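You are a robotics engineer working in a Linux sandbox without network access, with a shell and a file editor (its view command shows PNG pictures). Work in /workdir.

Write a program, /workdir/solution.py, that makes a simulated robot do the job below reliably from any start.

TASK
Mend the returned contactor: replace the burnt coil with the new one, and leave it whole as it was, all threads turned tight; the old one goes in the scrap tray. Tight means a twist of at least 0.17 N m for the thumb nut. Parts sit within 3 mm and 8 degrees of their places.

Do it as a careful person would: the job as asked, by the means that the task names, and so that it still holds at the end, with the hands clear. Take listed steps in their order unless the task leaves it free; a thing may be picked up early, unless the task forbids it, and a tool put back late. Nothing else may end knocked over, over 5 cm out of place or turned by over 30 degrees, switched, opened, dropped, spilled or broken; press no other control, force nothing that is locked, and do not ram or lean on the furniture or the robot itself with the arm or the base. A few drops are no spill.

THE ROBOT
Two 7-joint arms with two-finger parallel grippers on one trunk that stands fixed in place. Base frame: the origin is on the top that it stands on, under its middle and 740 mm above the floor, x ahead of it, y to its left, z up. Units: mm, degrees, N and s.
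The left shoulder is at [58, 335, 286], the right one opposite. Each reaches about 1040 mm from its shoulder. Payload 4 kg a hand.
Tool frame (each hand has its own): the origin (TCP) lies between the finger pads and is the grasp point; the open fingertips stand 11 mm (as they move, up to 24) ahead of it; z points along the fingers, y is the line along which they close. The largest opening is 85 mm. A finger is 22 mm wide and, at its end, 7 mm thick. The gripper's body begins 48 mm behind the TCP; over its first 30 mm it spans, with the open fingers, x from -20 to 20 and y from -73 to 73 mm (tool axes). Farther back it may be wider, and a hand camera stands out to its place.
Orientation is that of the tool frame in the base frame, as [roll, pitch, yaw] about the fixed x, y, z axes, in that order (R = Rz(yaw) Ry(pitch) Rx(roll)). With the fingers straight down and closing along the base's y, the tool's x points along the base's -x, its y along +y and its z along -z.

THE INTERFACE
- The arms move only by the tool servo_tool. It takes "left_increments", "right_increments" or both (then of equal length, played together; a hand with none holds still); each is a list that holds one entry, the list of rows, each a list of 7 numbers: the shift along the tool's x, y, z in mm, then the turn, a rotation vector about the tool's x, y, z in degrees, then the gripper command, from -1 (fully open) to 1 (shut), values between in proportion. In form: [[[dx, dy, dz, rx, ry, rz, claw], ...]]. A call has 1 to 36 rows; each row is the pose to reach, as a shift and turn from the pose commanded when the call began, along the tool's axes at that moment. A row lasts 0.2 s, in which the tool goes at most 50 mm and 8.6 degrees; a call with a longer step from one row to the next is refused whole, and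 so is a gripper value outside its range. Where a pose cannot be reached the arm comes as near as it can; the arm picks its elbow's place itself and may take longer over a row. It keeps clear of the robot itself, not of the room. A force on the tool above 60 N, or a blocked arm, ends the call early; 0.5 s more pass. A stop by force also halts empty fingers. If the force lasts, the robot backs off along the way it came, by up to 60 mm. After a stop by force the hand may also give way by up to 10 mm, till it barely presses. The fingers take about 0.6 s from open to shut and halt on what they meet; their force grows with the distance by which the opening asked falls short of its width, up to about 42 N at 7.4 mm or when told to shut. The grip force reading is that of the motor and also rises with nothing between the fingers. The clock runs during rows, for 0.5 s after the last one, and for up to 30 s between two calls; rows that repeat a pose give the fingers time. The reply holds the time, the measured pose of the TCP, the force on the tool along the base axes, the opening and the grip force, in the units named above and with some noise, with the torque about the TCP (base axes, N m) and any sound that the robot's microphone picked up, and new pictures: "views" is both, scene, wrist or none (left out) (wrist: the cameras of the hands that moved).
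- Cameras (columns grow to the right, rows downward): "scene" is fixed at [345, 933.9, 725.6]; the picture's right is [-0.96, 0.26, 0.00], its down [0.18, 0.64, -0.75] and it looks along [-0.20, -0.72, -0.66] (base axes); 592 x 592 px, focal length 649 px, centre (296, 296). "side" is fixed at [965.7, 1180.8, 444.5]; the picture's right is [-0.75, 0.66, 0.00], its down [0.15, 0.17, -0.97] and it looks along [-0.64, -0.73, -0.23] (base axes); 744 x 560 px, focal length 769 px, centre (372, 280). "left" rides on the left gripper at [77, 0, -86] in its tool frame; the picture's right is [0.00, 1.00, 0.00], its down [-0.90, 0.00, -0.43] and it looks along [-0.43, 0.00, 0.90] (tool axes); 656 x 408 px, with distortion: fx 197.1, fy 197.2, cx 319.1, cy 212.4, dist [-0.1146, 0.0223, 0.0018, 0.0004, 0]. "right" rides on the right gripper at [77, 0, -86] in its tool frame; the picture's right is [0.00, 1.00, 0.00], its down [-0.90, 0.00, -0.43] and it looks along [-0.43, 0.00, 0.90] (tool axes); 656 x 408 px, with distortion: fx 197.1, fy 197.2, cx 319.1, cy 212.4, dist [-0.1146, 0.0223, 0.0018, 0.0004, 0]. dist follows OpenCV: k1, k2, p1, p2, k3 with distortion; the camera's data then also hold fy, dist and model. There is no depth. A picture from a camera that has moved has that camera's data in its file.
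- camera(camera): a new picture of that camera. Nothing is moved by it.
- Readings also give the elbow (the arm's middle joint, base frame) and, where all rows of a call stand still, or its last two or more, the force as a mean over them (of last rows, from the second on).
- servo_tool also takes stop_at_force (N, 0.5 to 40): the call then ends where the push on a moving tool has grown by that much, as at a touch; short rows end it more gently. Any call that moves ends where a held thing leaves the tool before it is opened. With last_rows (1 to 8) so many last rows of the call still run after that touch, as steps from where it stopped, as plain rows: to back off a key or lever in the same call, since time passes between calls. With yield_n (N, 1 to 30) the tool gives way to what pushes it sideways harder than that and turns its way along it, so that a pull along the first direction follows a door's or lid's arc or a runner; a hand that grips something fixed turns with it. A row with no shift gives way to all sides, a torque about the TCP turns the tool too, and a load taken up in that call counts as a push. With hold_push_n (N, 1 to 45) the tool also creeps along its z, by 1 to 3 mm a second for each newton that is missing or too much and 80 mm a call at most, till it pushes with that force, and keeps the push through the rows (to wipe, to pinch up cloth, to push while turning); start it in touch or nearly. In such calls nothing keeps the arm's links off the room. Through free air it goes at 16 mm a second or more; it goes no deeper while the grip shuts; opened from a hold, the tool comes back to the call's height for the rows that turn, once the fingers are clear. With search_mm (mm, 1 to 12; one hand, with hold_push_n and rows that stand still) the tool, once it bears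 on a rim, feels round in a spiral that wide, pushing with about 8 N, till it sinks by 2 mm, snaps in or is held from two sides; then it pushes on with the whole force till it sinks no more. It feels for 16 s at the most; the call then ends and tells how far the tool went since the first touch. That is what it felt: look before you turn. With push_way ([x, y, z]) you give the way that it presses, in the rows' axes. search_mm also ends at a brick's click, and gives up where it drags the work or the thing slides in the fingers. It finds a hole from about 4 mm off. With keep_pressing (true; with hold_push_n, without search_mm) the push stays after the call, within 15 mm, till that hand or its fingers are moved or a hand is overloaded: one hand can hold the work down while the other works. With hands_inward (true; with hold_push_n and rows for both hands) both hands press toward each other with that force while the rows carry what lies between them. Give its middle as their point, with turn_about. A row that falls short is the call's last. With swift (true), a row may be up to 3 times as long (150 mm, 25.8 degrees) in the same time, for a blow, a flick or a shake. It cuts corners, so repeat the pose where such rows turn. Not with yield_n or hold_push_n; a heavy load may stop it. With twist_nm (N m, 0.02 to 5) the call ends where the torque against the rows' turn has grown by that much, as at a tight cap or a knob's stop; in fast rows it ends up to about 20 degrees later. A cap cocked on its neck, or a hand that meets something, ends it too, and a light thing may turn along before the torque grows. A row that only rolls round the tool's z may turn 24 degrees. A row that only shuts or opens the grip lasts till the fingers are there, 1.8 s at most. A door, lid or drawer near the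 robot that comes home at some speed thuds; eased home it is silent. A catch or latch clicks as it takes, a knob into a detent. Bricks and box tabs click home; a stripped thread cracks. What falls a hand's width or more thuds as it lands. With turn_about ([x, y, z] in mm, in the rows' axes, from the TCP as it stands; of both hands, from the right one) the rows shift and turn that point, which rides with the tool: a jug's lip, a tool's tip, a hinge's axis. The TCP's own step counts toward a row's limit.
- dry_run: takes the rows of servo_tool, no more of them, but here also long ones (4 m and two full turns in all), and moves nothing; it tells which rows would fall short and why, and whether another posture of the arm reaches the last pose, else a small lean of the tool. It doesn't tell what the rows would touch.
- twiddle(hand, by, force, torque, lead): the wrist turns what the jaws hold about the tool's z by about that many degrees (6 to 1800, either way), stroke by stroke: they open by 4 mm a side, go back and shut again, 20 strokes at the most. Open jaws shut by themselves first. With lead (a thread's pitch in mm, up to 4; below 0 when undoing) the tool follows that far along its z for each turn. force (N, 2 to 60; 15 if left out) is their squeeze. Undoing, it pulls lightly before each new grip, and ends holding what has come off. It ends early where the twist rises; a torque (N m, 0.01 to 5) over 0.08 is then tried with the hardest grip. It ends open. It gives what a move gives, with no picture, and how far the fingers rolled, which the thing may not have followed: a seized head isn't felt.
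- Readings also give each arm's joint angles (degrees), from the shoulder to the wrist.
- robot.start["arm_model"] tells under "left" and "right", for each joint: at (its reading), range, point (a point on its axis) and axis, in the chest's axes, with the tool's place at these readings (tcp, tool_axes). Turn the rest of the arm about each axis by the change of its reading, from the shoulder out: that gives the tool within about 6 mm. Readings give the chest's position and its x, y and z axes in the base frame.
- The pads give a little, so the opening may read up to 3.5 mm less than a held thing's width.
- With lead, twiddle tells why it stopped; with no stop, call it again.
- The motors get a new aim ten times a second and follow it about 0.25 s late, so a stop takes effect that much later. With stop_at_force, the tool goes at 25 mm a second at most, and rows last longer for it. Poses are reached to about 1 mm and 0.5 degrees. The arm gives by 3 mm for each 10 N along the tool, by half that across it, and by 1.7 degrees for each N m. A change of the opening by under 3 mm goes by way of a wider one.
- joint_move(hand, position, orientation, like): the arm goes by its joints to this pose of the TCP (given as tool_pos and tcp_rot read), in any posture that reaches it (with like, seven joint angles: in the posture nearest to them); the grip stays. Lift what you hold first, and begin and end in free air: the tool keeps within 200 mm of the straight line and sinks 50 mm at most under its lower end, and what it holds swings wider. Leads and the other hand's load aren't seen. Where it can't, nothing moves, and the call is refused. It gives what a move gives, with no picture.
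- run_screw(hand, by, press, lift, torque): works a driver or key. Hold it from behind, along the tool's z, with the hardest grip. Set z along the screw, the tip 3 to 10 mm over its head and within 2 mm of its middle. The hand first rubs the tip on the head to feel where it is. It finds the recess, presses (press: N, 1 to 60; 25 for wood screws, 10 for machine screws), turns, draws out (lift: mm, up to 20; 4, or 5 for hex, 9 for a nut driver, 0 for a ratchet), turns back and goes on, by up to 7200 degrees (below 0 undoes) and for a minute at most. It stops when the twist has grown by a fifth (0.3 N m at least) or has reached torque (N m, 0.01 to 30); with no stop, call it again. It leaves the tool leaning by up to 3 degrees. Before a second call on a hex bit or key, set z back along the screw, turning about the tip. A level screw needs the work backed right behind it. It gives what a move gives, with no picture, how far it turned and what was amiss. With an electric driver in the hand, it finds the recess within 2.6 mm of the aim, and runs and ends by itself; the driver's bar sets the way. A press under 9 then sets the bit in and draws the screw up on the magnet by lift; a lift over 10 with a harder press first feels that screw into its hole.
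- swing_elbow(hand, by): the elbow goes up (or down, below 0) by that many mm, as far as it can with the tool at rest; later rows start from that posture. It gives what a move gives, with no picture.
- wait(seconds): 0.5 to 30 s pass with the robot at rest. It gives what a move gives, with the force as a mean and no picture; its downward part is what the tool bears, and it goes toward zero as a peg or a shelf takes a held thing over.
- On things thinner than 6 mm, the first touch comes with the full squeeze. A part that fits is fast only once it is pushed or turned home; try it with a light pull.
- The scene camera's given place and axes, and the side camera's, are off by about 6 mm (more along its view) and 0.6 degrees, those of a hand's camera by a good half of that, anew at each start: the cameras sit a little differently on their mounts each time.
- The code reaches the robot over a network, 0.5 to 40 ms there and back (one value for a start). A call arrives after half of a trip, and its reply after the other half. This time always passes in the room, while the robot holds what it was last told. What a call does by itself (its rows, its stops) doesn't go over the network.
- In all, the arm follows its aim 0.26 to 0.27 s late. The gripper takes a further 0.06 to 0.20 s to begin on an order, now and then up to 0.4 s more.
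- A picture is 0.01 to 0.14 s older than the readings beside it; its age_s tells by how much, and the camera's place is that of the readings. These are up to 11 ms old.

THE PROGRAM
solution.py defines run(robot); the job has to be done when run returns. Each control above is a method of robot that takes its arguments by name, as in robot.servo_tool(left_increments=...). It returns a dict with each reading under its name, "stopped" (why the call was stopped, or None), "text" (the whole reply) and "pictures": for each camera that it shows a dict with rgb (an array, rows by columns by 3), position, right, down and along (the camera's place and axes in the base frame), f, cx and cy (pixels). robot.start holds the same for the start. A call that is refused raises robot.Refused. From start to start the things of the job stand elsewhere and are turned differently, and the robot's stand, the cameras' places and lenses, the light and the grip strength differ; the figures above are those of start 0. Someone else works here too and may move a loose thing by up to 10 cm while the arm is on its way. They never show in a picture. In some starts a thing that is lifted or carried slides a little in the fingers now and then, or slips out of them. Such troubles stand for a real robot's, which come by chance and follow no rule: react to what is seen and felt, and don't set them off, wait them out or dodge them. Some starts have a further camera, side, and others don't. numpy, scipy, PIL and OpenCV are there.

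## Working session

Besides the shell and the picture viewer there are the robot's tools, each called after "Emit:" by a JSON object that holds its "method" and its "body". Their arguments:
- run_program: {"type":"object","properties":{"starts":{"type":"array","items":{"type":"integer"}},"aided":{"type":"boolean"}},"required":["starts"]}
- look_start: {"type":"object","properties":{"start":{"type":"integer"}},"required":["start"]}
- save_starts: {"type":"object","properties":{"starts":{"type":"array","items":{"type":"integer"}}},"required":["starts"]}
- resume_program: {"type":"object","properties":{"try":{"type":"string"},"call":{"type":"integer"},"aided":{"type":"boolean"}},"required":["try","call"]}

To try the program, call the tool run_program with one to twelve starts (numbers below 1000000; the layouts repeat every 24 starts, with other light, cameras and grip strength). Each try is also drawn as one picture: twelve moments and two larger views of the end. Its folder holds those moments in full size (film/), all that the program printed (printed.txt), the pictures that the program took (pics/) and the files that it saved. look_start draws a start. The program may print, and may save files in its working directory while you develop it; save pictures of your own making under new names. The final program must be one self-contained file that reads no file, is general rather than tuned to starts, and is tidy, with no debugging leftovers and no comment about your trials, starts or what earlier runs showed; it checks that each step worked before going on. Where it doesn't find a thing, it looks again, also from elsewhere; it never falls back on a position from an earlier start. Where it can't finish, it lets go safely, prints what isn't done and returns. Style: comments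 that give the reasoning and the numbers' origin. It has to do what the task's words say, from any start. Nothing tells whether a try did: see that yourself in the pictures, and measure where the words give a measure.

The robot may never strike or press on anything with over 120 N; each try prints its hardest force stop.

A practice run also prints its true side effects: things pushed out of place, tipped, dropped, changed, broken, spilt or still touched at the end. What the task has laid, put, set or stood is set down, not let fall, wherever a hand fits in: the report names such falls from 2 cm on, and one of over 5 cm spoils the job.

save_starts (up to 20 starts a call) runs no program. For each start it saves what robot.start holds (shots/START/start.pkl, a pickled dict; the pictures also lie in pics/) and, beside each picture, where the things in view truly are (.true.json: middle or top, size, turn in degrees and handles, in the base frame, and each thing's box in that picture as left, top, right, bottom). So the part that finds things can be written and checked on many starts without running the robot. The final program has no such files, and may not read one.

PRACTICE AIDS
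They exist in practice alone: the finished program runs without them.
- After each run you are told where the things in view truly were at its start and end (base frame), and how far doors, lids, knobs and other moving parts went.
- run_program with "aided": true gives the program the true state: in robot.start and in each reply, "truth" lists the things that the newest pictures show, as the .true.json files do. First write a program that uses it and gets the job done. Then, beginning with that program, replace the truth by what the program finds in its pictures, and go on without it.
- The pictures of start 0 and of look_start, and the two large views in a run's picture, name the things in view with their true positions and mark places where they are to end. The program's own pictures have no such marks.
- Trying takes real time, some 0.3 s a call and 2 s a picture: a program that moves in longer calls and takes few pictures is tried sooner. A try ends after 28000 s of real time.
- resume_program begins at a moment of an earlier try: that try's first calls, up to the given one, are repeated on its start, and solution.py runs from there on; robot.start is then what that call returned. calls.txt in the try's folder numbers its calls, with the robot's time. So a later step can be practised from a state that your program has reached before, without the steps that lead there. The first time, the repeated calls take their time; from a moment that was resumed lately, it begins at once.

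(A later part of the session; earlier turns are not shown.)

Emit:
{"method": "run_program", "body": {"starts": [54,78,102,126,150,174], "aided": true}}

```text
start 54: the program ran to its end; ended at 411 s after 187 calls; force stops 0; side effects: rw coil is still touched; picture: runs/014_start54/film.png
truly, at the start (base frame, mm): new coil middle [525.0, 639.0, 25.0], turned 106.0 degrees; contact head middle [364.0, 378.0, 79.0], turned -135.0 degrees; thumb nut middle [388.0, 402.0, 110.0], turned -135.0 degrees; thumb nut middle [340.0, 354.0, 110.0], turned -135.0 degrees; burnt coil middle [363.0, 379.0, 42.0], turned -135.0 degrees; scrap tray top [104.0, 146.0, 4.0], turned -148.0 degrees; magnet housing middle [364.0, 378.0, 62.0], turned -135.0 degrees; repair jig middle [364.0, 378.0, 9.0], turned -135.0 degrees; coil change leaflet middle [612.0, 288.0, 133.0], turned -136.0 degrees; spare coil kit board middle [549.0, 608.0, 4.0], turned -168.0 degrees; yellow box middle [138.0, -74.0, 8.0], turned -134.0 degrees
truly, at the end (base frame, mm): new coil middle [526.0, 641.0, 124.0], turned 137.0 degrees; sprung armature middle [432.0, 510.0, 21.0], turned -135.0 degrees; contact head middle [500.0, 442.0, 23.0], turned -135.0 degrees; thumb nut middle [354.0, 544.0, 9.0], turned -3.0 degrees; thumb nut middle [311.0, 503.0, 9.0], turned -23.0 degrees; burnt coil middle [305.0, 247.0, 17.0], turned -135.0 degrees; scrap tray top [104.0, 146.0, 4.0], turned -148.0 degrees; spare coil kit board middle [549.0, 608.0, 4.0], turned -168.0 degrees; magnet housing middle [364.0, 378.0, 62.0], turned -135.0 degrees; repair jig middle [364.0, 378.0, 9.0], turned -135.0 degrees; coil change leaflet middle [612.0, 288.0, 133.0], turned -136.0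 degrees; yellow box middle [138.0, -74.0, 8.0], turned -134.0 degrees
390.8 p [524.9, 638.5, 61.4] [179.9, 0.1, 106.0] F [-1.0, -0.3, -0.2] T [0.01, -0.01, -0.01] w 44.5 44.6 q [ -59   60  -53   80 -130  -65   73]  
go t 392.4 p [524.8, 638.0, 60.9] [179.9, 0.0, 135.9] F [-0.4, -1.0, -1.6] T [0.03, 0.02, -0.02] w 44.5 44.6 q [ -57   58  -47   80 -135  -62   46]  
touch t 397.2 p [525.8, 639.2, 41.4] [179.9, 0.1, 135.9] F [0.3, 0.0, -0.2] T [-0.05, 0.02, -0.01] w 44.5 44.8 q [ -57   59  -46   80 -134  -60   46] stopped in row 22 (left hand): the force on the tool changed by as muc 
grip t 398.6 p [524.6, 639.1, 41.4] [179.9, 0.1, 135.9] F [0.3, 0.2, -0.5] T [-0.02, 0.0, -0.05] w 65.2 0.2 q [ -57   59  -46   80 -134  -60   46]  
go t 399.7 p [524.5, 639.6, 92.2] [179.9, 0.1, 135.9] F [0.5, -0.6, -0.7] T [-0.03, -0.01, 0.01] w 65.2 0.1 q [ -58   55  -49   78 -137  -65   48]  
      new coil [525.0, 639.0, 25.0] [36.0, 45.0, 33.0] 136.0 0 [8.0, 41.0]
go t 402.9 p [525.5, 639.6, 91.8] [180.0, 0.1, 46.1] F [-1.4, -0.3, 0.0] T [0.03, 0.0, -0.03] w 65.2 0.1 q [ -63   63  -66   78 -123  -75  130]  
go t 405.5 p [525.6, 639.0, 90.7] [179.9, 0.0, -9.1] F [0.1, 0.2, -0.1] T [0.04, 0.01, 0.03] w 65.2 0.0 q [ -65   84 -100   78  -94 -101  175]  {'left hand out of reach, approached as far as the arm can': 'row 8 (row 8: joint 7 at its end (1 is at the shoulder); short by 0.0 mm and 5.0 degrees)'}
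where new coil [525.0, 639.0, 25.0] 136.0 [0. 0. 0.]
go t 406.5 p [525.5, 639.3, 89.8] [179.9, 0.0, -9.1] F [0.9, -0.6, 0.6] T [0.02, 0.01, -0.02] w 65.2 0.0 q [ -65   84 -100   78  -93 -101  175]  
go t 408.2 p [524.8, 639.5, 39.6] [179.9, 0.0, -9.0] F [0.3, -0.2, -0.8] T [0.02, 0.01, 0.03] w 65.2 0.0 q [-65  89 -98  80 -90 -98 174]  
grip t 409.8 p [524.9, 639.5, 39.9] [179.9, 0.0, -9.4] F [0.0, -0.3, -0.2] T [-0.01, 0.02, 0.01] w 54.7 45.0 q [-65  89 -98  80 -90 -98 175]  
      new coil [525.0, 641.0, 25.0] [36.0, 45.0, 33.0] 136.0 0 [8.0, 41.0]
SHORT t 411.1 p [526.0, 639.8, 139.9] [179.9, -0.4, -8.4] F [1.0, 0.1, -0.6] T [-0.03, 0.0, 0.02] w 54.7 44.2 q [ -60   89 -119   75  -83 -117  175]  {'left hand out of reach, approached as far as the arm can': 'row 3 (row 3: joint 6, 7 at its end (1 is at the shoulder); short by 21.0 mm and 1.0 degrees)'}
ht_grip_width: 85.3
right_grip_force: 0.1
right_joint angles: [47.7, 22.2, -0.5, 69.5, 0.2, 88.3, 131.8]
right_elbow: [169.1, -213.9, 676.4]
left joints allow a turn about the tool's z of: [0.0, -350.0]
chest position: [0.1, 0.1, 285.7]
chest axes: [[1.0, 0.0, 0.0], [0.0, 1.0, 0.0], [0.0, 0.0, 1.0]]

start 78: the program ran to its end; ended at 555 s after 255 calls; force stops 0; side effects: none; picture: runs/014_start78/film.png
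truly, at the start (base frame, mm): new coil middle [525.0, 639.0, 25.0], turned 106.0 degrees; contact head middle [364.0, 378.0, 79.0], turned -135.0 degrees; thumb nut middle [388.0, 402.0, 110.0], turned -135.0 degrees; thumb nut middle [340.0, 354.0, 110.0], turned -135.0 degrees; burnt coil middle [363.0, 379.0, 42.0], turned -135.0 degrees; scrap tray top [104.0, 146.0, 4.0], turned -148.0 degrees; spare coil kit board middle [549.0, 608.0, 4.0], turned -168.0 degrees; magnet housing middle [364.0, 378.0, 62.0], turned -135.0 degrees; repair jig middle [364.0, 378.0, 9.0], turned -135.0 degrees; yellow box middle [138.0, -74.0, 8.0], turned -134.0 degrees; coil change leaflet middle [612.0, 288.0, 133.0], turned -136.0 degrees; scrap tray middle [104.0, 146.0, 15.0], turned -148.0 degrees
truly, at the end (base frame, mm): new coil middle [363.0, 379.0, 42.0], turned -135.0 degrees; contact head middle [364.0, 378.0, 79.0], turned -136.0 degrees; thumb nut middle [389.0, 402.0, 110.0], turned 90.0 degrees; thumb nut middle [340.0, 354.0, 111.0], turned 135.0 degrees; burnt coil middle [307.0, 250.0, 17.0], turned -135.0 degrees; scrap tray top [104.0, 146.0, 4.0], turned -148.0 degrees; magnet housing middle [364.0, 378.0, 62.0], turned -136.0 degrees; repair jig middle [364.0, 378.0, 9.0], turned -135.0 degrees; coil change leaflet middle [612.0, 288.0, 133.0], turned -136.0 degrees; spare coil kit board middle [549.0, 608.0, 4.0], turned -168.0 degrees; yellow box middle [138.0, -74.0, 8.0], turned -134.0 degrees; scrap tray middle [104.0, 146.0, 15.0], turned -148.0 degrees
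 34.2 0.0 q [ 29  26  56 123 -31  46 -94]  
rows t 526.7 p [388.8, 401.4, 127.2] [-179.9, 0.2, 141.4] F [-0.6, 0.2, -0.5] T [-0.01, -0.02, -0.02] w 34.2 0.0 q [ 29  27  56 123 -32  46 -94]  
rows t 533.1 p [388.0, 402.4, 127.2] [-179.8, 0.0, 141.3] F [0.3, 0.1, -1.1] T [0.04, 0.04, 0.0] w 34.2 0.0 q [ 29  27  56 123 -32  46 -94]  
rows t 539.6 p [388.3, 402.5, 127.4] [-179.8, -0.1, 141.3] F [0.3, -0.9, 0.1] T [0.0, 0.0, 0.0] w 34.2 0.0 q [ 29  27  56 123 -32  46 -94]  
      thumb nut [388.0, 403.0, 111.0] [25.0, 25.0, 17.0] -51.0 0 [102.0, 119.0]
      thumb nut [340.0, 355.0, 111.0] [25.0, 25.0, 17.0] 136.0 0 [102.0, 119.0]
grip t 541.7 p [388.4, 402.4, 126.4] [-179.9, -0.2, 141.3] F [0.2, 0.3, 0.4] T [0.01, 0.02, 0.0] w 24.3 22.0 q [ 29  27  56 123 -32  46 -94]  
rows t 545.8 p [388.3, 402.1, 126.3] [-179.8, -0.1, -55.1] F [0.9, 0.7, -0.1] T [0.01, 0.03, 0.07] w 23.2 18.7 q [-10  19   3 122  -2  38  70] stopped in row 18 (left hand): the torque grew by the amount asked; th 
      thumb nut [388.0, 402.0, 110.0] [25.0, 25.0, 17.0] 105.0 0 [102.0, 119.0]
      thumb nut [340.0, 355.0, 111.0] [25.0, 25.0, 17.0] 135.0 0 [102.0, 119.0]
grip t 547.7 p [388.4, 402.1, 126.3] [-179.9, -0.1, -55.1] F [0.3, 0.3, 1.8] T [0.0, 0.02, 0.02] w 23.2 36.1 q [-10  20   3 122  -2  38  70]  
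tight t 548.6 p [388.6, 401.8, 126.2] [-179.9, -0.1, -57.8] F [-0.4, -0.9, 2.7] T [0.01, 0.02, 0.15] w 23.2 36.8 q [-11  20   2 122  -1  38  72]  
tight t 549.6 p [388.6, 401.7, 126.2] [-179.9, -0.1, -60.6] F [0.0, -1.6, -0.6] T [0.0, 0.02, 0.17] w 23.2 36.9 q [-11  20   2 122  -1  38  74]  
tight t 550.5 p [388.7, 401.7, 126.2] [-179.9, -0.1, -63.5] F [-0.8, -0.4, 4.3] T [0.02, 0.01, 0.25] w 23.2 36.0 q [-12  20   1 122  -1  38  77]  
tight t 551.4 p [388.7, 401.7, 126.2] [-179.9, -0.1, -66.6] F [0.3, -0.5, 3.9] T [-0.03, 0.01, 0.29] w 23.2 36.6 q [-12  20   0 122   0  38  79]  
tight t 552.3 p [388.7, 401.8, 126.2] [-179.9, -0.1, -69.4] F [-1.2, -3.2, 2.9] T [0.02, 0.01, 0.41] w 23.2 36.5 q [-13  20  -1 122   0  38  82]  
grip t 553.9 p [388.6, 401.7, 126.1] [-179.9, -0.1, -69.4] F [0.9, -0.6, -0.5] T [0.01, -0.02, 0.01] w 40.1 0.1 q [-13  20  -1 122   0  38  82]  
go t 554.8 p [389.2, 400.1, 166.2] [-179.8, -0.1, -69.9] F [0.5, 0.0, 0.0] T [-0.04, 0.01, 0.02] w 40.1 0.1 q [-13  15  -1 119   0  46  82]  
      thumb nut [389.0, 402.0, 110.0] [25.0, 25.0, 17.0] 90.0 0 [102.0, 119.0]
      thumb nut [340.0, 354.0, 111.0] [25.0, 25.0, 17.0] 135.0 0 [102.0, 119.0]
wall 1797930819.3410275

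start 102: the program ran to its end; ended at 545 s after 241 calls; force stops 0; side effects: none; picture: runs/014_start102/film.png
truly, at the start (base frame, mm): new coil middle [525.0, 639.0, 25.0], turned 106.0 degrees; contact head middle [364.0, 378.0, 79.0], turned -135.0 degrees; thumb nut middle [388.0, 402.0, 110.0], turned -135.0 degrees; thumb nut middle [340.0, 354.0, 110.0], turned -135.0 degrees; burnt coil middle [363.0, 379.0, 42.0], turned -135.0 degrees; scrap tray top [104.0, 146.0, 4.0], turned -148.0 degrees; magnet housing middle [364.0, 378.0, 62.0], turned -135.0 degrees; yellow box middle [138.0, -74.0, 8.0], turned -134.0 degrees; repair jig middle [364.0, 378.0, 9.0], turned -135.0 degrees; scrap tray middle [104.0, 146.0, 15.0], turned -148.0 degrees; coil change leaflet middle [612.0, 288.0, 133.0], turned -136.0 degrees; spare coil kit board middle [549.0, 608.0, 4.0], turned -168.0 degrees
truly, at the end (base frame, mm): new coil middle [363.0, 380.0, 42.0], turned -136.0 degrees; contact head middle [364.0, 378.0, 79.0], turned -136.0 degrees; thumb nut middle [389.0, 402.0, 110.0], turned 135.0 degrees; thumb nut middle [340.0, 355.0, 110.0], turned 131.0 degrees; burnt coil middle [309.0, 253.0, 17.0], turned -135.0 degrees; scrap tray top [104.0, 146.0, 4.0], turned -148.0 degrees; magnet housing middle [364.0, 379.0, 62.0], turned -136.0 degrees; repair jig middle [364.0, 378.0, 9.0], turned -135.0 degrees; coil change leaflet middle [613.0, 288.0, 133.0], turned -137.0 degrees; spare coil kit board middle [549.0, 608.0, 4.0], turned -168.0 degrees; yellow box middle [138.0, -74.0, 8.0], turned -134.0 degrees; scrap tray middle [104.0, 146.0, 15.0], turned -148.0 degrees
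w 34.4 0.0 q [ 31  28  59 123 -34  47 -92]  
rows t 524.5 p [390.3, 400.7, 127.3] [180.0, 0.4, 141.6] F [0.6, -0.1, 0.1] T [-0.01, -0.02, 0.0] w 34.4 0.0 q [ 31  28  60 123 -34  47 -92]  
rows t 531.0 p [389.4, 400.8, 127.4] [179.9, 0.3, 141.5] F [-0.2, 0.0, 0.7] T [0.03, 0.03, 0.03] w 33.9 0.0 q [ 31  28  60 124 -34  46 -92]  
      thumb nut [389.0, 402.0, 111.0] [25.0, 25.0, 17.0] -7.0 0 [102.0, 119.0]
      thumb nut [341.0, 354.0, 110.0] [25.0, 25.0, 17.0] 132.0 0 [102.0, 119.0]
grip t 532.4 p [389.2, 401.8, 127.2] [179.8, 0.3, 141.4] F [2.0, 0.0, 0.5] T [-0.04, 0.04, 0.0] w 23.9 36.3 q [ 31  28  59 124 -34  46 -92]  
rows t 536.4 p [388.9, 402.6, 126.9] [179.9, -0.1, -51.3] F [-2.3, 0.9, -0.7] T [-0.05, 0.01, -0.1] w 23.1 25.2 q [ -7  20   7 122  -4  39  68] stopped in row 18 (left hand): the torque grew by the amount asked; th 
      thumb nut [389.0, 402.0, 111.0] [25.0, 25.0, 17.0] 152.0 0 [102.0, 119.0]
      thumb nut [341.0, 354.0, 111.0] [25.0, 25.0, 17.0] 132.0 0 [102.0, 119.0]
grip t 537.4 p [388.8, 402.7, 126.8] [179.9, -0.2, -51.3] F [0.5, 0.8, 0.8] T [0.01, -0.04, 0.0] w 23.1 41.5 q [ -8  20   7 122  -4  39  68]  
tight t 538.4 p [388.9, 402.6, 126.9] [179.9, -0.1, -53.7] F [-1.3, 1.7, -0.2] T [0.0, 0.01, 0.14] w 23.1 41.8 q [ -8  20   6 122  -3  39  70]  
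tight t 539.3 p [388.8, 402.8, 126.8] [179.9, -0.2, -56.7] F [-1.2, 0.3, 0.7] T [-0.01, -0.04, 0.15] w 23.1 41.8 q [ -9  20   5 122  -3  39  73]  
tight t 540.3 p [388.7, 402.8, 126.8] [-180.0, -0.2, -59.8] F [-0.2, 2.4, 0.5] T [0.0, 0.0, 0.2] w 23.1 42.2 q [-10  20   4 122  -3  38  76]  
tight t 541.2 p [388.4, 402.9, 126.8] [179.9, -0.3, -62.6] F [-0.4, -0.7, -0.2] T [-0.02, -0.01, 0.23] w 23.1 42.0 q [-10  20   4 122  -2  38  78]  
tight t 542.2 p [388.5, 402.9, 126.8] [179.9, -0.3, -65.4] F [-2.9, 1.3, 0.7] T [0.06, -0.03, 0.25] w 23.1 41.7 q [-11  20   3 122  -2  38  80]  
tight t 543.1 p [388.6, 402.8, 126.8] [179.9, -0.3, -68.3] F [-2.3, 1.5, -0.3] T [0.0, -0.03, 0.35] w 23.1 42.1 q [-11  20   2 122  -2  39  83]  
grip t 544.3 p [389.6, 402.7, 126.5] [179.9, -0.3, -68.9] F [-0.3, -0.2, -0.3] T [-0.01, 0.0, -0.02] w 40.0 0.0 q [-11  20   2 122  -2  39  83]  
go t 545.2 p [387.9, 402.3, 166.6] [-179.9, 0.0, -68.9] F [1.3, 0.0, -1.1] T [-0.02, -0.03, -0.01] w 40.0 0.1 q [-11  15   2 119  -1  46  82]  
      thumb nut [389.0, 402.0, 110.0] [25.0, 25.0, 17.0] 135.0 0 [102.0, 119.0]
      thumb nut [340.0, 355.0, 110.0] [25.0, 25.0, 17.0] 131.0 0 [102.0, 119.0]
wall 1797930785.2133322

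start 126: the program ran to its end; ended at 558 s after 253 calls; force stops 0; side effects: none; picture: runs/014_start126/film.png
truly, at the start (base frame, mm): new coil middle [525.0, 639.0, 25.0], turned 106.0 degrees; contact head middle [364.0, 378.0, 79.0], turned -135.0 degrees; thumb nut middle [388.0, 402.0, 110.0], turned -135.0 degrees; thumb nut middle [340.0, 354.0, 110.0], turned -135.0 degrees; burnt coil middle [363.0, 379.0, 42.0], turned -135.0 degrees; scrap tray top [104.0, 146.0, 4.0], turned -148.0 degrees; spare coil kit board middle [549.0, 608.0, 4.0], turned -168.0 degrees; magnet housing middle [364.0, 378.0, 62.0], turned -135.0 degrees; repair jig middle [364.0, 378.0, 9.0], turned -135.0 degrees; coil change leaflet middle [612.0, 288.0, 133.0], turned -136.0 degrees; yellow box middle [138.0, -74.0, 8.0], turned -134.0 degrees; scrap tray middle [104.0, 146.0, 15.0], turned -148.0 degrees
truly, at the end (base frame, mm): new coil middle [362.0, 379.0, 42.0], turned -135.0 degrees; contact head middle [363.0, 377.0, 79.0], turned -135.0 degrees; thumb nut middle [388.0, 402.0, 110.0], turned 87.0 degrees; thumb nut middle [339.0, 354.0, 113.0], turned 75.0 degrees; burnt coil middle [307.0, 252.0, 17.0], turned -135.0 degrees; scrap tray top [104.0, 146.0, 4.0], turned -148.0 degrees; magnet housing middle [363.0, 378.0, 62.0], turned -135.0 degrees; repair jig middle [364.0, 378.0, 9.0], turned -135.0 degrees; coil change leaflet middle [612.0, 288.0, 133.0], turned -136.0 degrees; spare coil kit board middle [549.0, 608.0, 4.0], turned -168.0 degrees; yellow box middle [138.0, -74.0, 8.0], turned -134.0 degrees; scrap tray middle [104.0, 146.0, 15.0], turned -148.0 degrees
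5 124 -38  49 -86]  
      thumb nut [388.0, 402.0, 111.0] [25.0, 25.0, 17.0] -52.0 0 [102.0, 119.0]
      thumb nut [340.0, 354.0, 113.0] [25.0, 25.0, 17.0] 75.0 0 [105.0, 122.0]
grip t 542.3 p [385.9, 403.7, 126.6] [-179.8, -0.1, 140.4] F [-0.2, 0.1, 3.1] T [0.03, 0.0, 0.04] w 24.0 22.7 q [ 34  31  65 124 -37  49 -86]  
rows t 546.3 p [387.5, 401.5, 126.2] [-179.7, -0.2, -49.4] F [2.3, -0.8, 0.0] T [-0.02, 0.06, -0.09] w 23.0 18.8 q [ -3  19  12 123  -6  38  69] stopped in row 17 (left hand): the torque grew by the amount asked; th 
      thumb nut [387.0, 402.0, 110.0] [25.0, 25.0, 17.0] 109.0 0 [102.0, 119.0]
      thumb nut [339.0, 354.0, 113.0] [25.0, 25.0, 17.0] 75.0 0 [105.0, 122.0]
grip t 547.5 p [387.3, 401.6, 126.2] [-179.7, -0.3, -49.3] F [0.9, -0.9, -0.1] T [0.02, 0.03, 0.0] w 23.0 36.7 q [ -3  19  12 123  -6  38  69]  
tight t 548.4 p [387.2, 401.6, 126.2] [-179.7, -0.3, -51.8] F [0.6, -0.4, 0.1] T [-0.04, 0.02, 0.07] w 23.0 36.7 q [ -4  19  11 123  -6  38  71]  
tight t 549.4 p [387.4, 401.4, 126.2] [-179.7, -0.2, -54.7] F [1.1, -1.2, -0.3] T [0.03, 0.02, 0.12] w 23.0 36.4 q [ -4  19  10 123  -6  38  73]  
tight t 550.4 p [387.1, 401.6, 126.3] [-179.7, -0.3, -57.9] F [2.2, -1.8, -0.1] T [-0.08, -0.03, 0.15] w 23.0 36.9 q [ -5  19   9 123  -5  38  76]  
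tight t 551.3 p [387.1, 401.7, 126.2] [-179.7, -0.3, -60.5] F [0.6, -3.1, 0.7] T [-0.03, -0.03, 0.19] w 23.0 36.4 q [ -6  19   8 123  -5  38  78]  
tight t 552.3 p [387.2, 401.6, 126.2] [-179.7, -0.3, -63.8] F [-0.4, -2.8, 0.3] T [0.07, -0.01, 0.21] w 23.0 36.3 q [ -7  19   8 123  -4  38  81]  
tight t 553.2 p [387.1, 401.7, 126.2] [-179.7, -0.4, -66.7] F [-0.8, -3.6, 0.5] T [0.0, -0.06, 0.22] w 23.0 36.8 q [ -8  19   7 123  -4  38  84]  
tight t 554.2 p [387.5, 401.3, 126.3] [-179.6, -0.2, -69.4] F [0.4, -1.8, 0.5] T [-0.01, -0.01, 0.31] w 23.0 36.4 q [ -8  19   6 123  -4  38  86]  
tight t 555.2 p [387.3, 401.6, 126.3] [-179.5, -0.3, -72.6] F [3.0, -0.1, 0.0] T [-0.04, -0.02, 0.36] w 23.0 36.9 q [ -9  19   5 123  -3  38  89]  
grip t 556.7 p [386.3, 401.9, 126.1] [-179.9, 0.0, -73.1] F [-0.2, -0.2, -0.3] T [0.02, -0.01, -0.01] w 40.2 0.1 q [ -8  19   5 123  -3  38  89]  
go t 558.4 p [387.7, 403.3, 164.8] [-179.5, -0.1, -73.1] F [-0.3, 0.6, 0.3] T [0.05, -0.01, -0.01] w 40.2 0.0 q [ -8  15   5 119  -2  46  88]  
      thumb nut [388.0, 402.0, 110.0] [25.0, 25.0, 17.0] 87.0 0 [102.0, 119.0]
      thumb nut [339.0, 354.0, 113.0] [25.0, 25.0, 17.0] 75.0 0 [105.0, 122.0]
wall 1797930838.0717711

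start 150: the program ran to its end; ended at 367 s after 152 calls; force stops 0; side effects: none; picture: runs/014_start150/film.png
truly, at the start (base frame, mm): new coil middle [525.0, 639.0, 25.0], turned 106.0 degrees; contact head middle [364.0, 378.0, 79.0], turned -135.0 degrees; thumb nut middle [388.0, 402.0, 110.0], turned -135.0 degrees; thumb nut middle [340.0, 354.0, 110.0], turned -135.0 degrees; burnt coil middle [363.0, 379.0, 42.0], turned -135.0 degrees; scrap tray top [104.0, 146.0, 4.0], turned -148.0 degrees; spare coil kit board middle [549.0, 608.0, 4.0], turned -168.0 degrees; magnet housing middle [364.0, 378.0, 62.0], turned -135.0 degrees; repair jig middle [364.0, 378.0, 9.0], turned -135.0 degrees; coil change leaflet middle [612.0, 288.0, 133.0], turned -136.0 degrees; scrap tray middle [104.0, 146.0, 15.0], turned -148.0 degrees; yellow box middle [138.0, -74.0, 8.0], turned -134.0 degrees
truly, at the end (base frame, mm): new coil middle [363.0, 380.0, 42.0], turned -136.0 degrees; contact head middle [364.0, 379.0, 79.0], turned -137.0 degrees; thumb nut middle [354.0, 545.0, 9.0], turned -31.0 degrees; thumb nut middle [311.0, 502.0, 9.0], turned -25.0 degrees; burnt coil middle [308.0, 251.0, 17.0], turned -135.0 degrees; scrap tray top [104.0, 146.0, 4.0], turned -148.0 degrees; magnet housing middle [364.0, 379.0, 62.0], turned -136.0 degrees; repair jig middle [364.0, 379.0, 9.0], turned -135.0 degrees; spare coil kit board middle [549.0, 608.0, 4.0], turned -168.0 degrees; coil change leaflet middle [612.0, 288.0, 133.0], turned -136.0 degrees; scrap tray middle [104.0, 146.0, 15.0], turned -148.0 degrees; yellow box middle [138.0, -74.0, 8.0], turned -134.0 degrees
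s much 
      contact head [367.0, 380.0, 125.0] [88.0, 56.0, 46.0] -135.0 0 [102.0, 148.0]
go t 341.8 p [362.7, 377.1, 98.8] [179.7, 0.0, 44.9] F [-1.0, 0.3, -0.1] T [0.04, -0.02, 0.01] w 55.8 32.6 q [-36  25 -34 128  25  33 -62] stopped in row 3 (left hand): it sank and bears again, or is held from {'the left tool went since the first touch': '[-1.5, -1.5, -12.0]'}
290.0, -200.0]
the left tool went since the first touch: [-1.5, -1.5, -12.0]
chest position: [-0.1, 0.1, 285.9]
chest axes: [[1.0, 0.0, 0.0], [0.0, 1.0, 0.0], [0.0, 0.0, 1.0]]
stopped in row 3 (left hand): it sank and bears again, or is held from two sides; the commanded pose is now the measured one
touch t 343.5 p [363.1, 377.1, 97.9] [179.7, 0.1, 45.0] F [-0.6, -0.7, -1.9] T [0.01, 0.01, 0.02] w 55.8 32.9 q [-36  25 -34 128  25  33 -62] stopped in row 6 (left hand): the force on the tool changed by as much 
      contact head [365.0, 379.0, 86.0] [88.0, 56.0, 46.0] -135.0 0 [63.0, 109.0]
go t 361.3 p [362.0, 377.1, 90.8] [179.9, 0.0, 43.0] F [-2.7, -1.2, 6.1] T [0.02, 0.02, 1.07] w 55.8 32.2 q [-32  25 -29 129  24  31 -59]  {'the left tool went since the first touch': '[-0.9, 0.2, -0.2]'}
3, 63.6, -0.2, 89.0, 127.7]
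right_elbow: [181.4, -178.7, 659.5]
left joints allow a turn about the tool's z of: [290.0, -200.0]
the left tool went since the first touch: [-0.9, 0.2, -0.2]
chest position: [-0.1, 0.1, 285.9]
chest axes: [[1.0, 0.0, 0.0001], [0.0, 1.0, 0.0001], [-0.0001, -0.0001, 1.0]]
      contact head [364.0, 379.0, 79.0] [88.0, 56.0, 46.0] -137.0 0 [56.0, 102.0]
grip t 363.1 p [361.8, 377.0, 90.7] [179.9, 0.0, 43.1] F [-0.1, 0.0, -1.2] T [0.05, 0.01, 0.04] w 85.2 0.1 q [-32  25 -29 129  24  31 -59]  
go t 364.6 p [366.0, 376.8, 147.5] [179.7, 0.2, 41.1] F [-0.2, -0.1, -0.1] T [0.03, 0.02, -0.02] w 85.2 0.1 q [-38  18 -36 124  15  42 -48]  
      contact head [364.0, 379.0, 79.0] [88.0, 56.0, 46.0] -137.0 0 [56.0, 102.0]
go t 365.6 p [366.5, 376.7, 161.8] [179.7, 0.2, 41.1] F [0.8, 0.2, -0.3] T [0.02, 0.0, 0.01] w 85.2 0.0 q [-40  16 -37 122  13  45 -46]  
SHORT t 367.2 p [320.0, 506.6, 165.5] [179.6, 0.2, 41.1] F [0.9, 0.4, 0.0] T [-0.03, 0.04, 0.0] w 45.1 0.1 q [-62  16 -34 121  11  46 -19]  
dth: 85.1
right_grip_force: 0.0
right_joint angles: [52.6, 27.4, 0.3, 63.6, -0.1, 89.0, 127.7]
right_elbow: [181.4, -178.7, 659.5]
left joints allow a turn about the tool's z of: [270.0, -170.0]
chest position: [-0.1, 0.1, 285.9]
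chest axes: [[1.0, 0.0001, 0.0], [-0.0001, 1.0, 0.0], [0.0, 0.0, 1.0]]

start 174: the program ran to its end; ended at 633 s after 286 calls; force stops 0; side effects: rw nut on the floor; picture: runs/014_start174/film.png
truly, at the start (base frame, mm): new coil middle [525.0, 639.0, 25.0], turned 106.0 degrees; contact head middle [364.0, 378.0, 79.0], turned -135.0 degrees; thumb nut middle [388.0, 402.0, 110.0], turned -135.0 degrees; thumb nut middle [340.0, 354.0, 110.0], turned -135.0 degrees; burnt coil middle [363.0, 379.0, 42.0], turned -135.0 degrees; scrap tray top [104.0, 146.0, 4.0], turned -148.0 degrees; spare coil kit board middle [549.0, 608.0, 4.0], turned -168.0 degrees; magnet housing middle [364.0, 378.0, 62.0], turned -135.0 degrees; repair jig middle [364.0, 378.0, 9.0], turned -135.0 degrees; coil change leaflet middle [612.0, 288.0, 133.0], turned -136.0 degrees; yellow box middle [138.0, -74.0, 8.0], turned -134.0 degrees; scrap tray middle [104.0, 146.0, 15.0], turned -148.0 degrees
truly, at the end (base frame, mm): new coil middle [363.0, 380.0, 42.0], turned -134.0 degrees; sprung armature middle [427.0, 577.0, 19.0], turned -129.0 degrees; contact head middle [364.0, 379.0, 79.0], turned -135.0 degrees; thumb nut middle [388.0, 402.0, 114.0], turned -102.0 degrees; thumb nut middle [-19.0, 928.0, -728.0], turned 97.0 degrees; burnt coil middle [307.0, 250.0, 17.0], turned -135.0 degrees; scrap tray top [104.0, 146.0, 4.0], turned -148.0 degrees; magnet housing middle [364.0, 378.0, 62.0], turned -135.0 degrees; repair jig middle [364.0, 378.0, 9.0], turned -135.0 degrees; coil change leaflet middle [612.0, 288.0, 133.0], turned -136.0 degrees; spare coil kit board middle [549.0, 608.0, 4.0], turned -168.0 degrees; yellow box middle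 [138.0, -74.0, 8.0], turned -134.0 degrees; scrap tray middle [104.0, 146.0, 15.0], turned -148.0 degrees
 40  -5]  
tight t 617.5 p [388.8, 398.3, 128.7] [-179.1, 1.0, 4.5] F [-4.1, 1.7, 3.2] T [0.15, 0.14, -0.01] w 22.4 35.4 q [-22  21 -14 121   9  41  -3]  
tight t 618.4 p [388.3, 398.4, 128.6] [-179.1, 0.9, 1.5] F [-3.3, 3.2, 2.3] T [0.24, 0.14, 0.05] w 22.4 35.6 q [-23  21 -15 121  10  40   0]  
tight t 619.4 p [388.2, 398.8, 128.6] [-179.3, 1.0, -1.6] F [-4.2, 2.7, 3.9] T [0.15, 0.14, 0.13] w 22.4 35.3 q [-24  21 -16 121  10  40   3]  
tight t 620.4 p [388.2, 398.9, 128.6] [-179.3, 1.1, -4.5] F [-3.9, 1.2, 1.5] T [0.17, 0.17, 0.11] w 22.4 35.7 q [-24  21 -17 121  10  41   5]  
tight t 621.3 p [388.0, 398.5, 128.6] [-179.2, 1.1, -7.2] F [-3.9, 1.6, 0.9] T [0.29, 0.16, 0.08] w 22.4 36.0 q [-24  21 -17 121  11  41   7]  
tight t 622.3 p [388.0, 398.5, 128.6] [-179.1, 1.2, -10.3] F [-5.0, 2.3, 3.5] T [0.25, 0.17, 0.1] w 22.4 35.5 q [-25  21 -18 121  12  41  10]  
tight t 623.3 p [388.3, 398.9, 128.6] [-179.4, 1.5, -13.3] F [-4.2, 2.5, 3.3] T [0.3, 0.1, 0.07] w 22.4 35.9 q [-26  21 -19 120  12  41  12]  
tight t 624.2 p [387.4, 399.2, 128.4] [-179.4, 1.2, -16.4] F [-4.2, 1.7, 3.0] T [0.3, 0.2, 0.13] w 22.4 35.8 q [-26  21 -20 121  12  41  15]  
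tight t 625.2 p [387.8, 399.4, 128.5] [-179.6, 1.4, -19.4] F [-2.9, 2.3, 0.4] T [0.33, 0.08, 0.07] w 22.4 35.9 q [-27  21 -20 121  13  41  18]  
tight t 626.2 p [387.9, 399.4, 128.5] [-179.5, 1.5, -22.3] F [-3.1, 2.9, 0.8] T [0.22, 0.21, 0.1] w 22.4 36.2 q [-27  21 -21 120  13  41  20]  
tight t 627.1 p [387.9, 399.8, 128.7] [-179.7, 1.4, -25.5] F [-2.9, 2.9, 0.7] T [0.19, 0.19, 0.01] w 22.4 35.8 q [-28  22 -22 120  14  41  23]  
tight t 628.1 p [388.8, 399.4, 128.8] [-179.7, 1.7, -28.4] F [-3.9, 4.6, 1.2] T [0.27, 0.21, 0.07] w 22.4 35.5 q [-28  22 -22 120  14  42  25]  
tight t 629.1 p [388.4, 400.1, 128.6] [-179.9, 1.5, -31.2] F [-2.8, 2.6, 0.6] T [0.18, 0.22, 0.14] w 22.4 36.1 q [-29  22 -23 120  14  41  28]  
tight t 630.0 p [388.9, 399.9, 128.8] [-179.9, 1.6, -34.4] F [-1.4, 3.6, 0.9] T [0.2, 0.24, 0.03] w 22.4 36.1 q [-30  22 -24 120  15  42  30]  
grip t 631.6 p [388.9, 400.1, 128.7] [-179.9, 1.6, -34.4] F [-0.1, 0.3, 0.0] T [0.0, 0.0, -0.03] w 39.3 0.0 q [-30  22 -24 120  15  42  30]  
go t 632.6 p [390.4, 398.1, 168.9] [-180.0, 0.8, -34.5] F [0.5, -0.1, 0.6] T [0.02, -0.04, 0.02] w 39.3 0.1 q [-32  17 -26 117  11  48  34]  
      thumb nut [388.0, 402.0, 114.0] [25.0, 25.0, 17.0] -102.0 0 [105.0, 122.0]
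      thumb nut [-19.0, 928.0, -728.0] [25.0, 25.0, 17.0] 97.0 90 [-745.0, -712.0]
wall 1797930814.5127769
```

```bash
cd /workdir; for s in 54 78 102 126 150 174; do echo == $s; grep -n -E "held thing|^where|SHORT|went since" runs/014_start$s/printed.txt | sed -E 's/F \[.*\] T \[[^]]*\]//' | cut -c1-210 | grep -v "\[0. 0. 0.\]" | grep -v -E "^[0-9]+:the left" | awk 'length>0' | grep -v -E "where.*\[ ?-?[01]\.[0-9 ] +-?[01]\.[0-9 ] +0\. ?\]"; done
```

```text
== 54
150:SHORT t 411.1 p [526.0, 639.8, 139.9] [179.9, -0.4, -8.4]  w 54.7 44.2 q [ -60   89 -119   75  -83 -117  175]  {'left hand out of reach, approached as far as the arm can': 'row 3 (row 3: joint 6, 7 at its e
== 78
121:go t 310.9 p [363.5, 375.8, 94.4] [179.4, -0.9, 45.6]  w 46.2 37.9 q [-30  24 -28 130  22  30 -60] stopped in row 3 (left hand): it sank and bears again, or is held from {'the left tool went since the first
147:go t 343.3 p [362.5, 377.0, 95.7] [179.4, -0.8, 45.6]  w 56.0 37.6 q [-30  23 -27 130  21  30 -58] stopped in row 3 (left hand): it sank and bears again, or is held from {'the left tool went since the first
174:go t 367.6 p [340.4, 353.6, 132.7] [179.6, 0.7, 141.6]  w 24.7 37.4 q [ -22   14  -20  131    8   36 -145] stopped in row 3 (left hand): it sank and bears again, or is held from {'the left tool went since t
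== 102
127:where contact head [571.0, 436.0, 23.0] -120.0 [ 65.3 -12.9   0. ]
138:go t 339.3 p [364.2, 376.9, 99.7] [-179.9, -1.0, 44.8]  w 56.6 42.3 q [-29  23 -27 129  21  32 -58] stopped in row 3 (left hand): it sank and bears again, or is held from {'the left tool went since the firs
146:go t 343.6 p [364.0, 377.1, 93.2] [179.9, -3.1, 44.4]  w 56.2 42.4 q [-26  23 -24 131  24  28 -62] stopped in row 3 (left hand): it sank and bears again, or is held from {'the left tool went since the first
173:go t 368.8 p [337.2, 357.5, 134.1] [178.9, 0.0, 140.4]  w 23.4 42.9 q [ -22   13  -19  131    9   36 -145] stopped in row 3 (left hand): it sank and bears again, or is held from {'the left tool went since t
232:go t 470.8 p [389.3, 401.7, 133.6] [-180.0, 0.2, 141.3]  w 23.1 42.6 q [ 31  27  59 123 -32  47 -94] stopped in row 3 (left hand): it sank and bears again, or is held from {'the left tool went since the fir
== 126
140:go t 342.5 p [362.2, 377.4, 92.1] [-179.9, 0.0, 44.9]  w 56.1 37.8 q [-36  26 -34 129  28  32 -65] stopped in row 3 (left hand): it sank and bears again, or is held from {'the left tool went since the first
167:go t 380.8 p [337.8, 351.1, 133.8] [179.6, -0.2, 140.7]  w 23.3 37.7 q [ -24   14  -23  130   10   37 -148]  {'the left tool went since the first touch': '[-2.3, -3.0, -1.1]'}
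237:go t 479.6 p [386.3, 403.0, 132.3] [-179.9, 0.0, 140.6]  w 23.3 37.4 q [  21   22   44  123  -22   43 -103] stopped in row 3 (left hand): it sank and bears again, or is held from {'the left tool went since 
== 150
138:go t 341.8 p [362.7, 377.1, 98.8] [179.7, 0.0, 44.9]  w 55.8 32.6 q [-36  25 -34 128  25  33 -62] stopped in row 3 (left hand): it sank and bears again, or is held from {'the left tool went since the first 
146:go t 361.3 p [362.0, 377.1, 90.8] [179.9, 0.0, 43.0]  w 55.8 32.2 q [-32  25 -29 129  24  31 -59]  {'the left tool went since the first touch': '[-0.9, 0.2, -0.2]'}
158:SHORT t 367.2 p [320.0, 506.6, 165.5] [179.6, 0.2, 41.1]  w 45.1 0.1 q [-62  16 -34 121  11  46 -19]  
== 174
93:where new coil [525.0, 640.0, 25.0] 136.0 [0. 1. 0.]
115:go t 307.3 p [430.6, 508.8, 170.6] [-179.9, -0.2, 45.0]  w 0.1 30.1 q [-51  27 -35 104  19  54 -38] stopped in row 8 (left hand): the held thing left the tool; the comman {'heard': 'thud'}
140:go t 350.9 p [362.7, 377.9, 92.2] [180.0, -0.3, 44.9]  w 56.1 36.1 q [-33  25 -32 129  26  32 -63] stopped in row 3 (left hand): it sank and bears again, or is held from {'the left tool went since the first
161:go t 366.9 p [326.4, 416.1, 165.6] [179.6, -0.4, 100.8]  w 0.0 26.6 q [-42  10 -28 127   7  44 -91] stopped in row 9 (left hand): the held thing left the tool; the comman {'heard': 'thud, thud, thud'}
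168:go t 390.1 p [337.9, 354.7, 137.7] [179.4, -0.5, 100.9]  w 0.0 26.1 q [ -28   14  -27  130   12   37 -109]  {'the left tool went since the first touch': '[-3.4, 0.4, 0.0]'}
262:go t 573.1 p [392.3, 398.8, 133.6] [179.5, 0.2, 141.7]  w 23.2 36.7 q [ 37  31  68 123 -38  51 -87]  {'the left tool went since the first touch': '[3.7, -3.2, -0.5]'}
```

View /workdir/runs/014_start174/film.png

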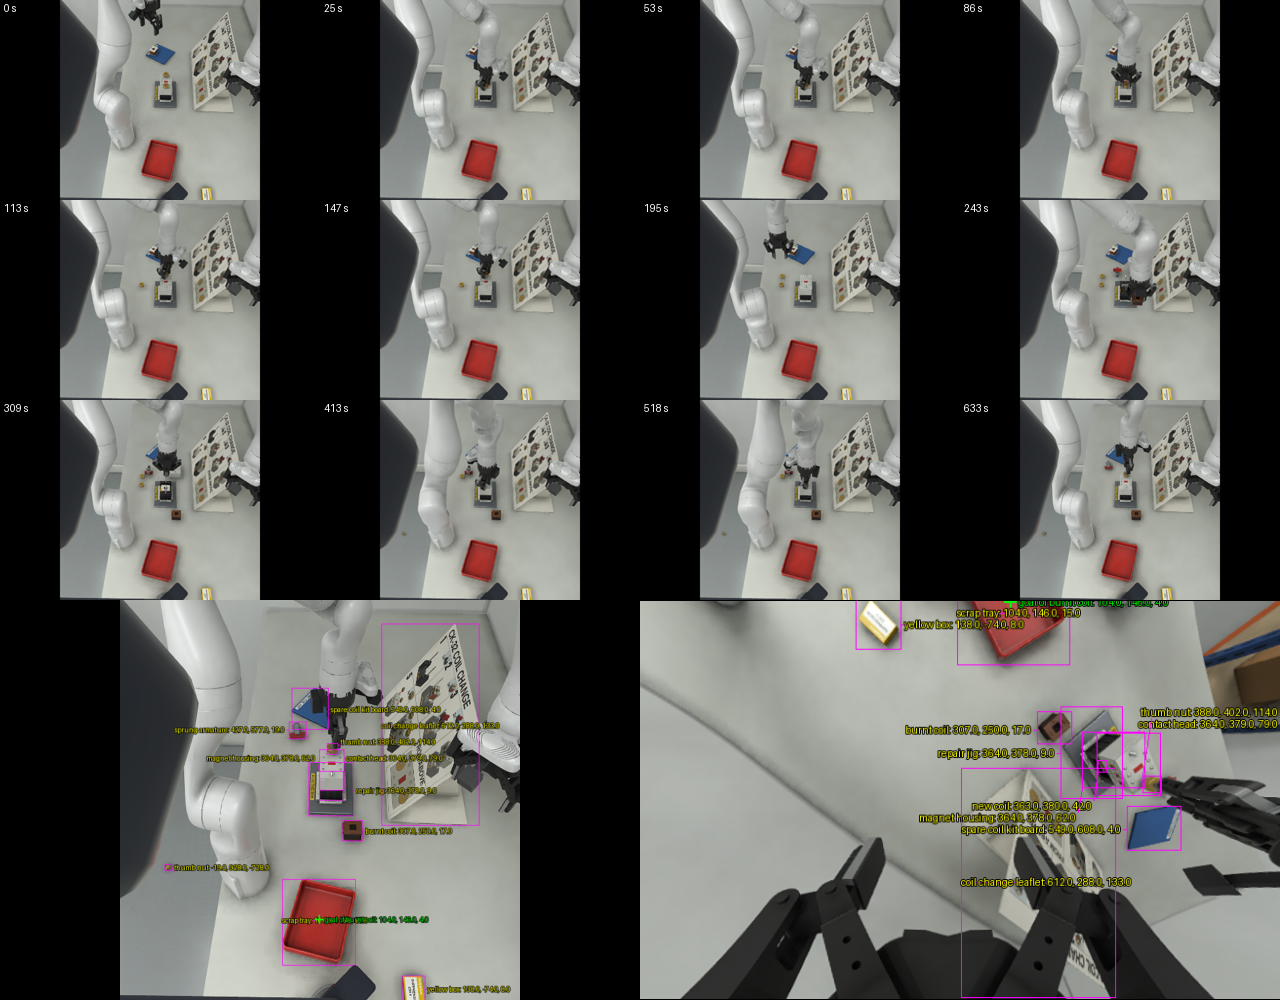

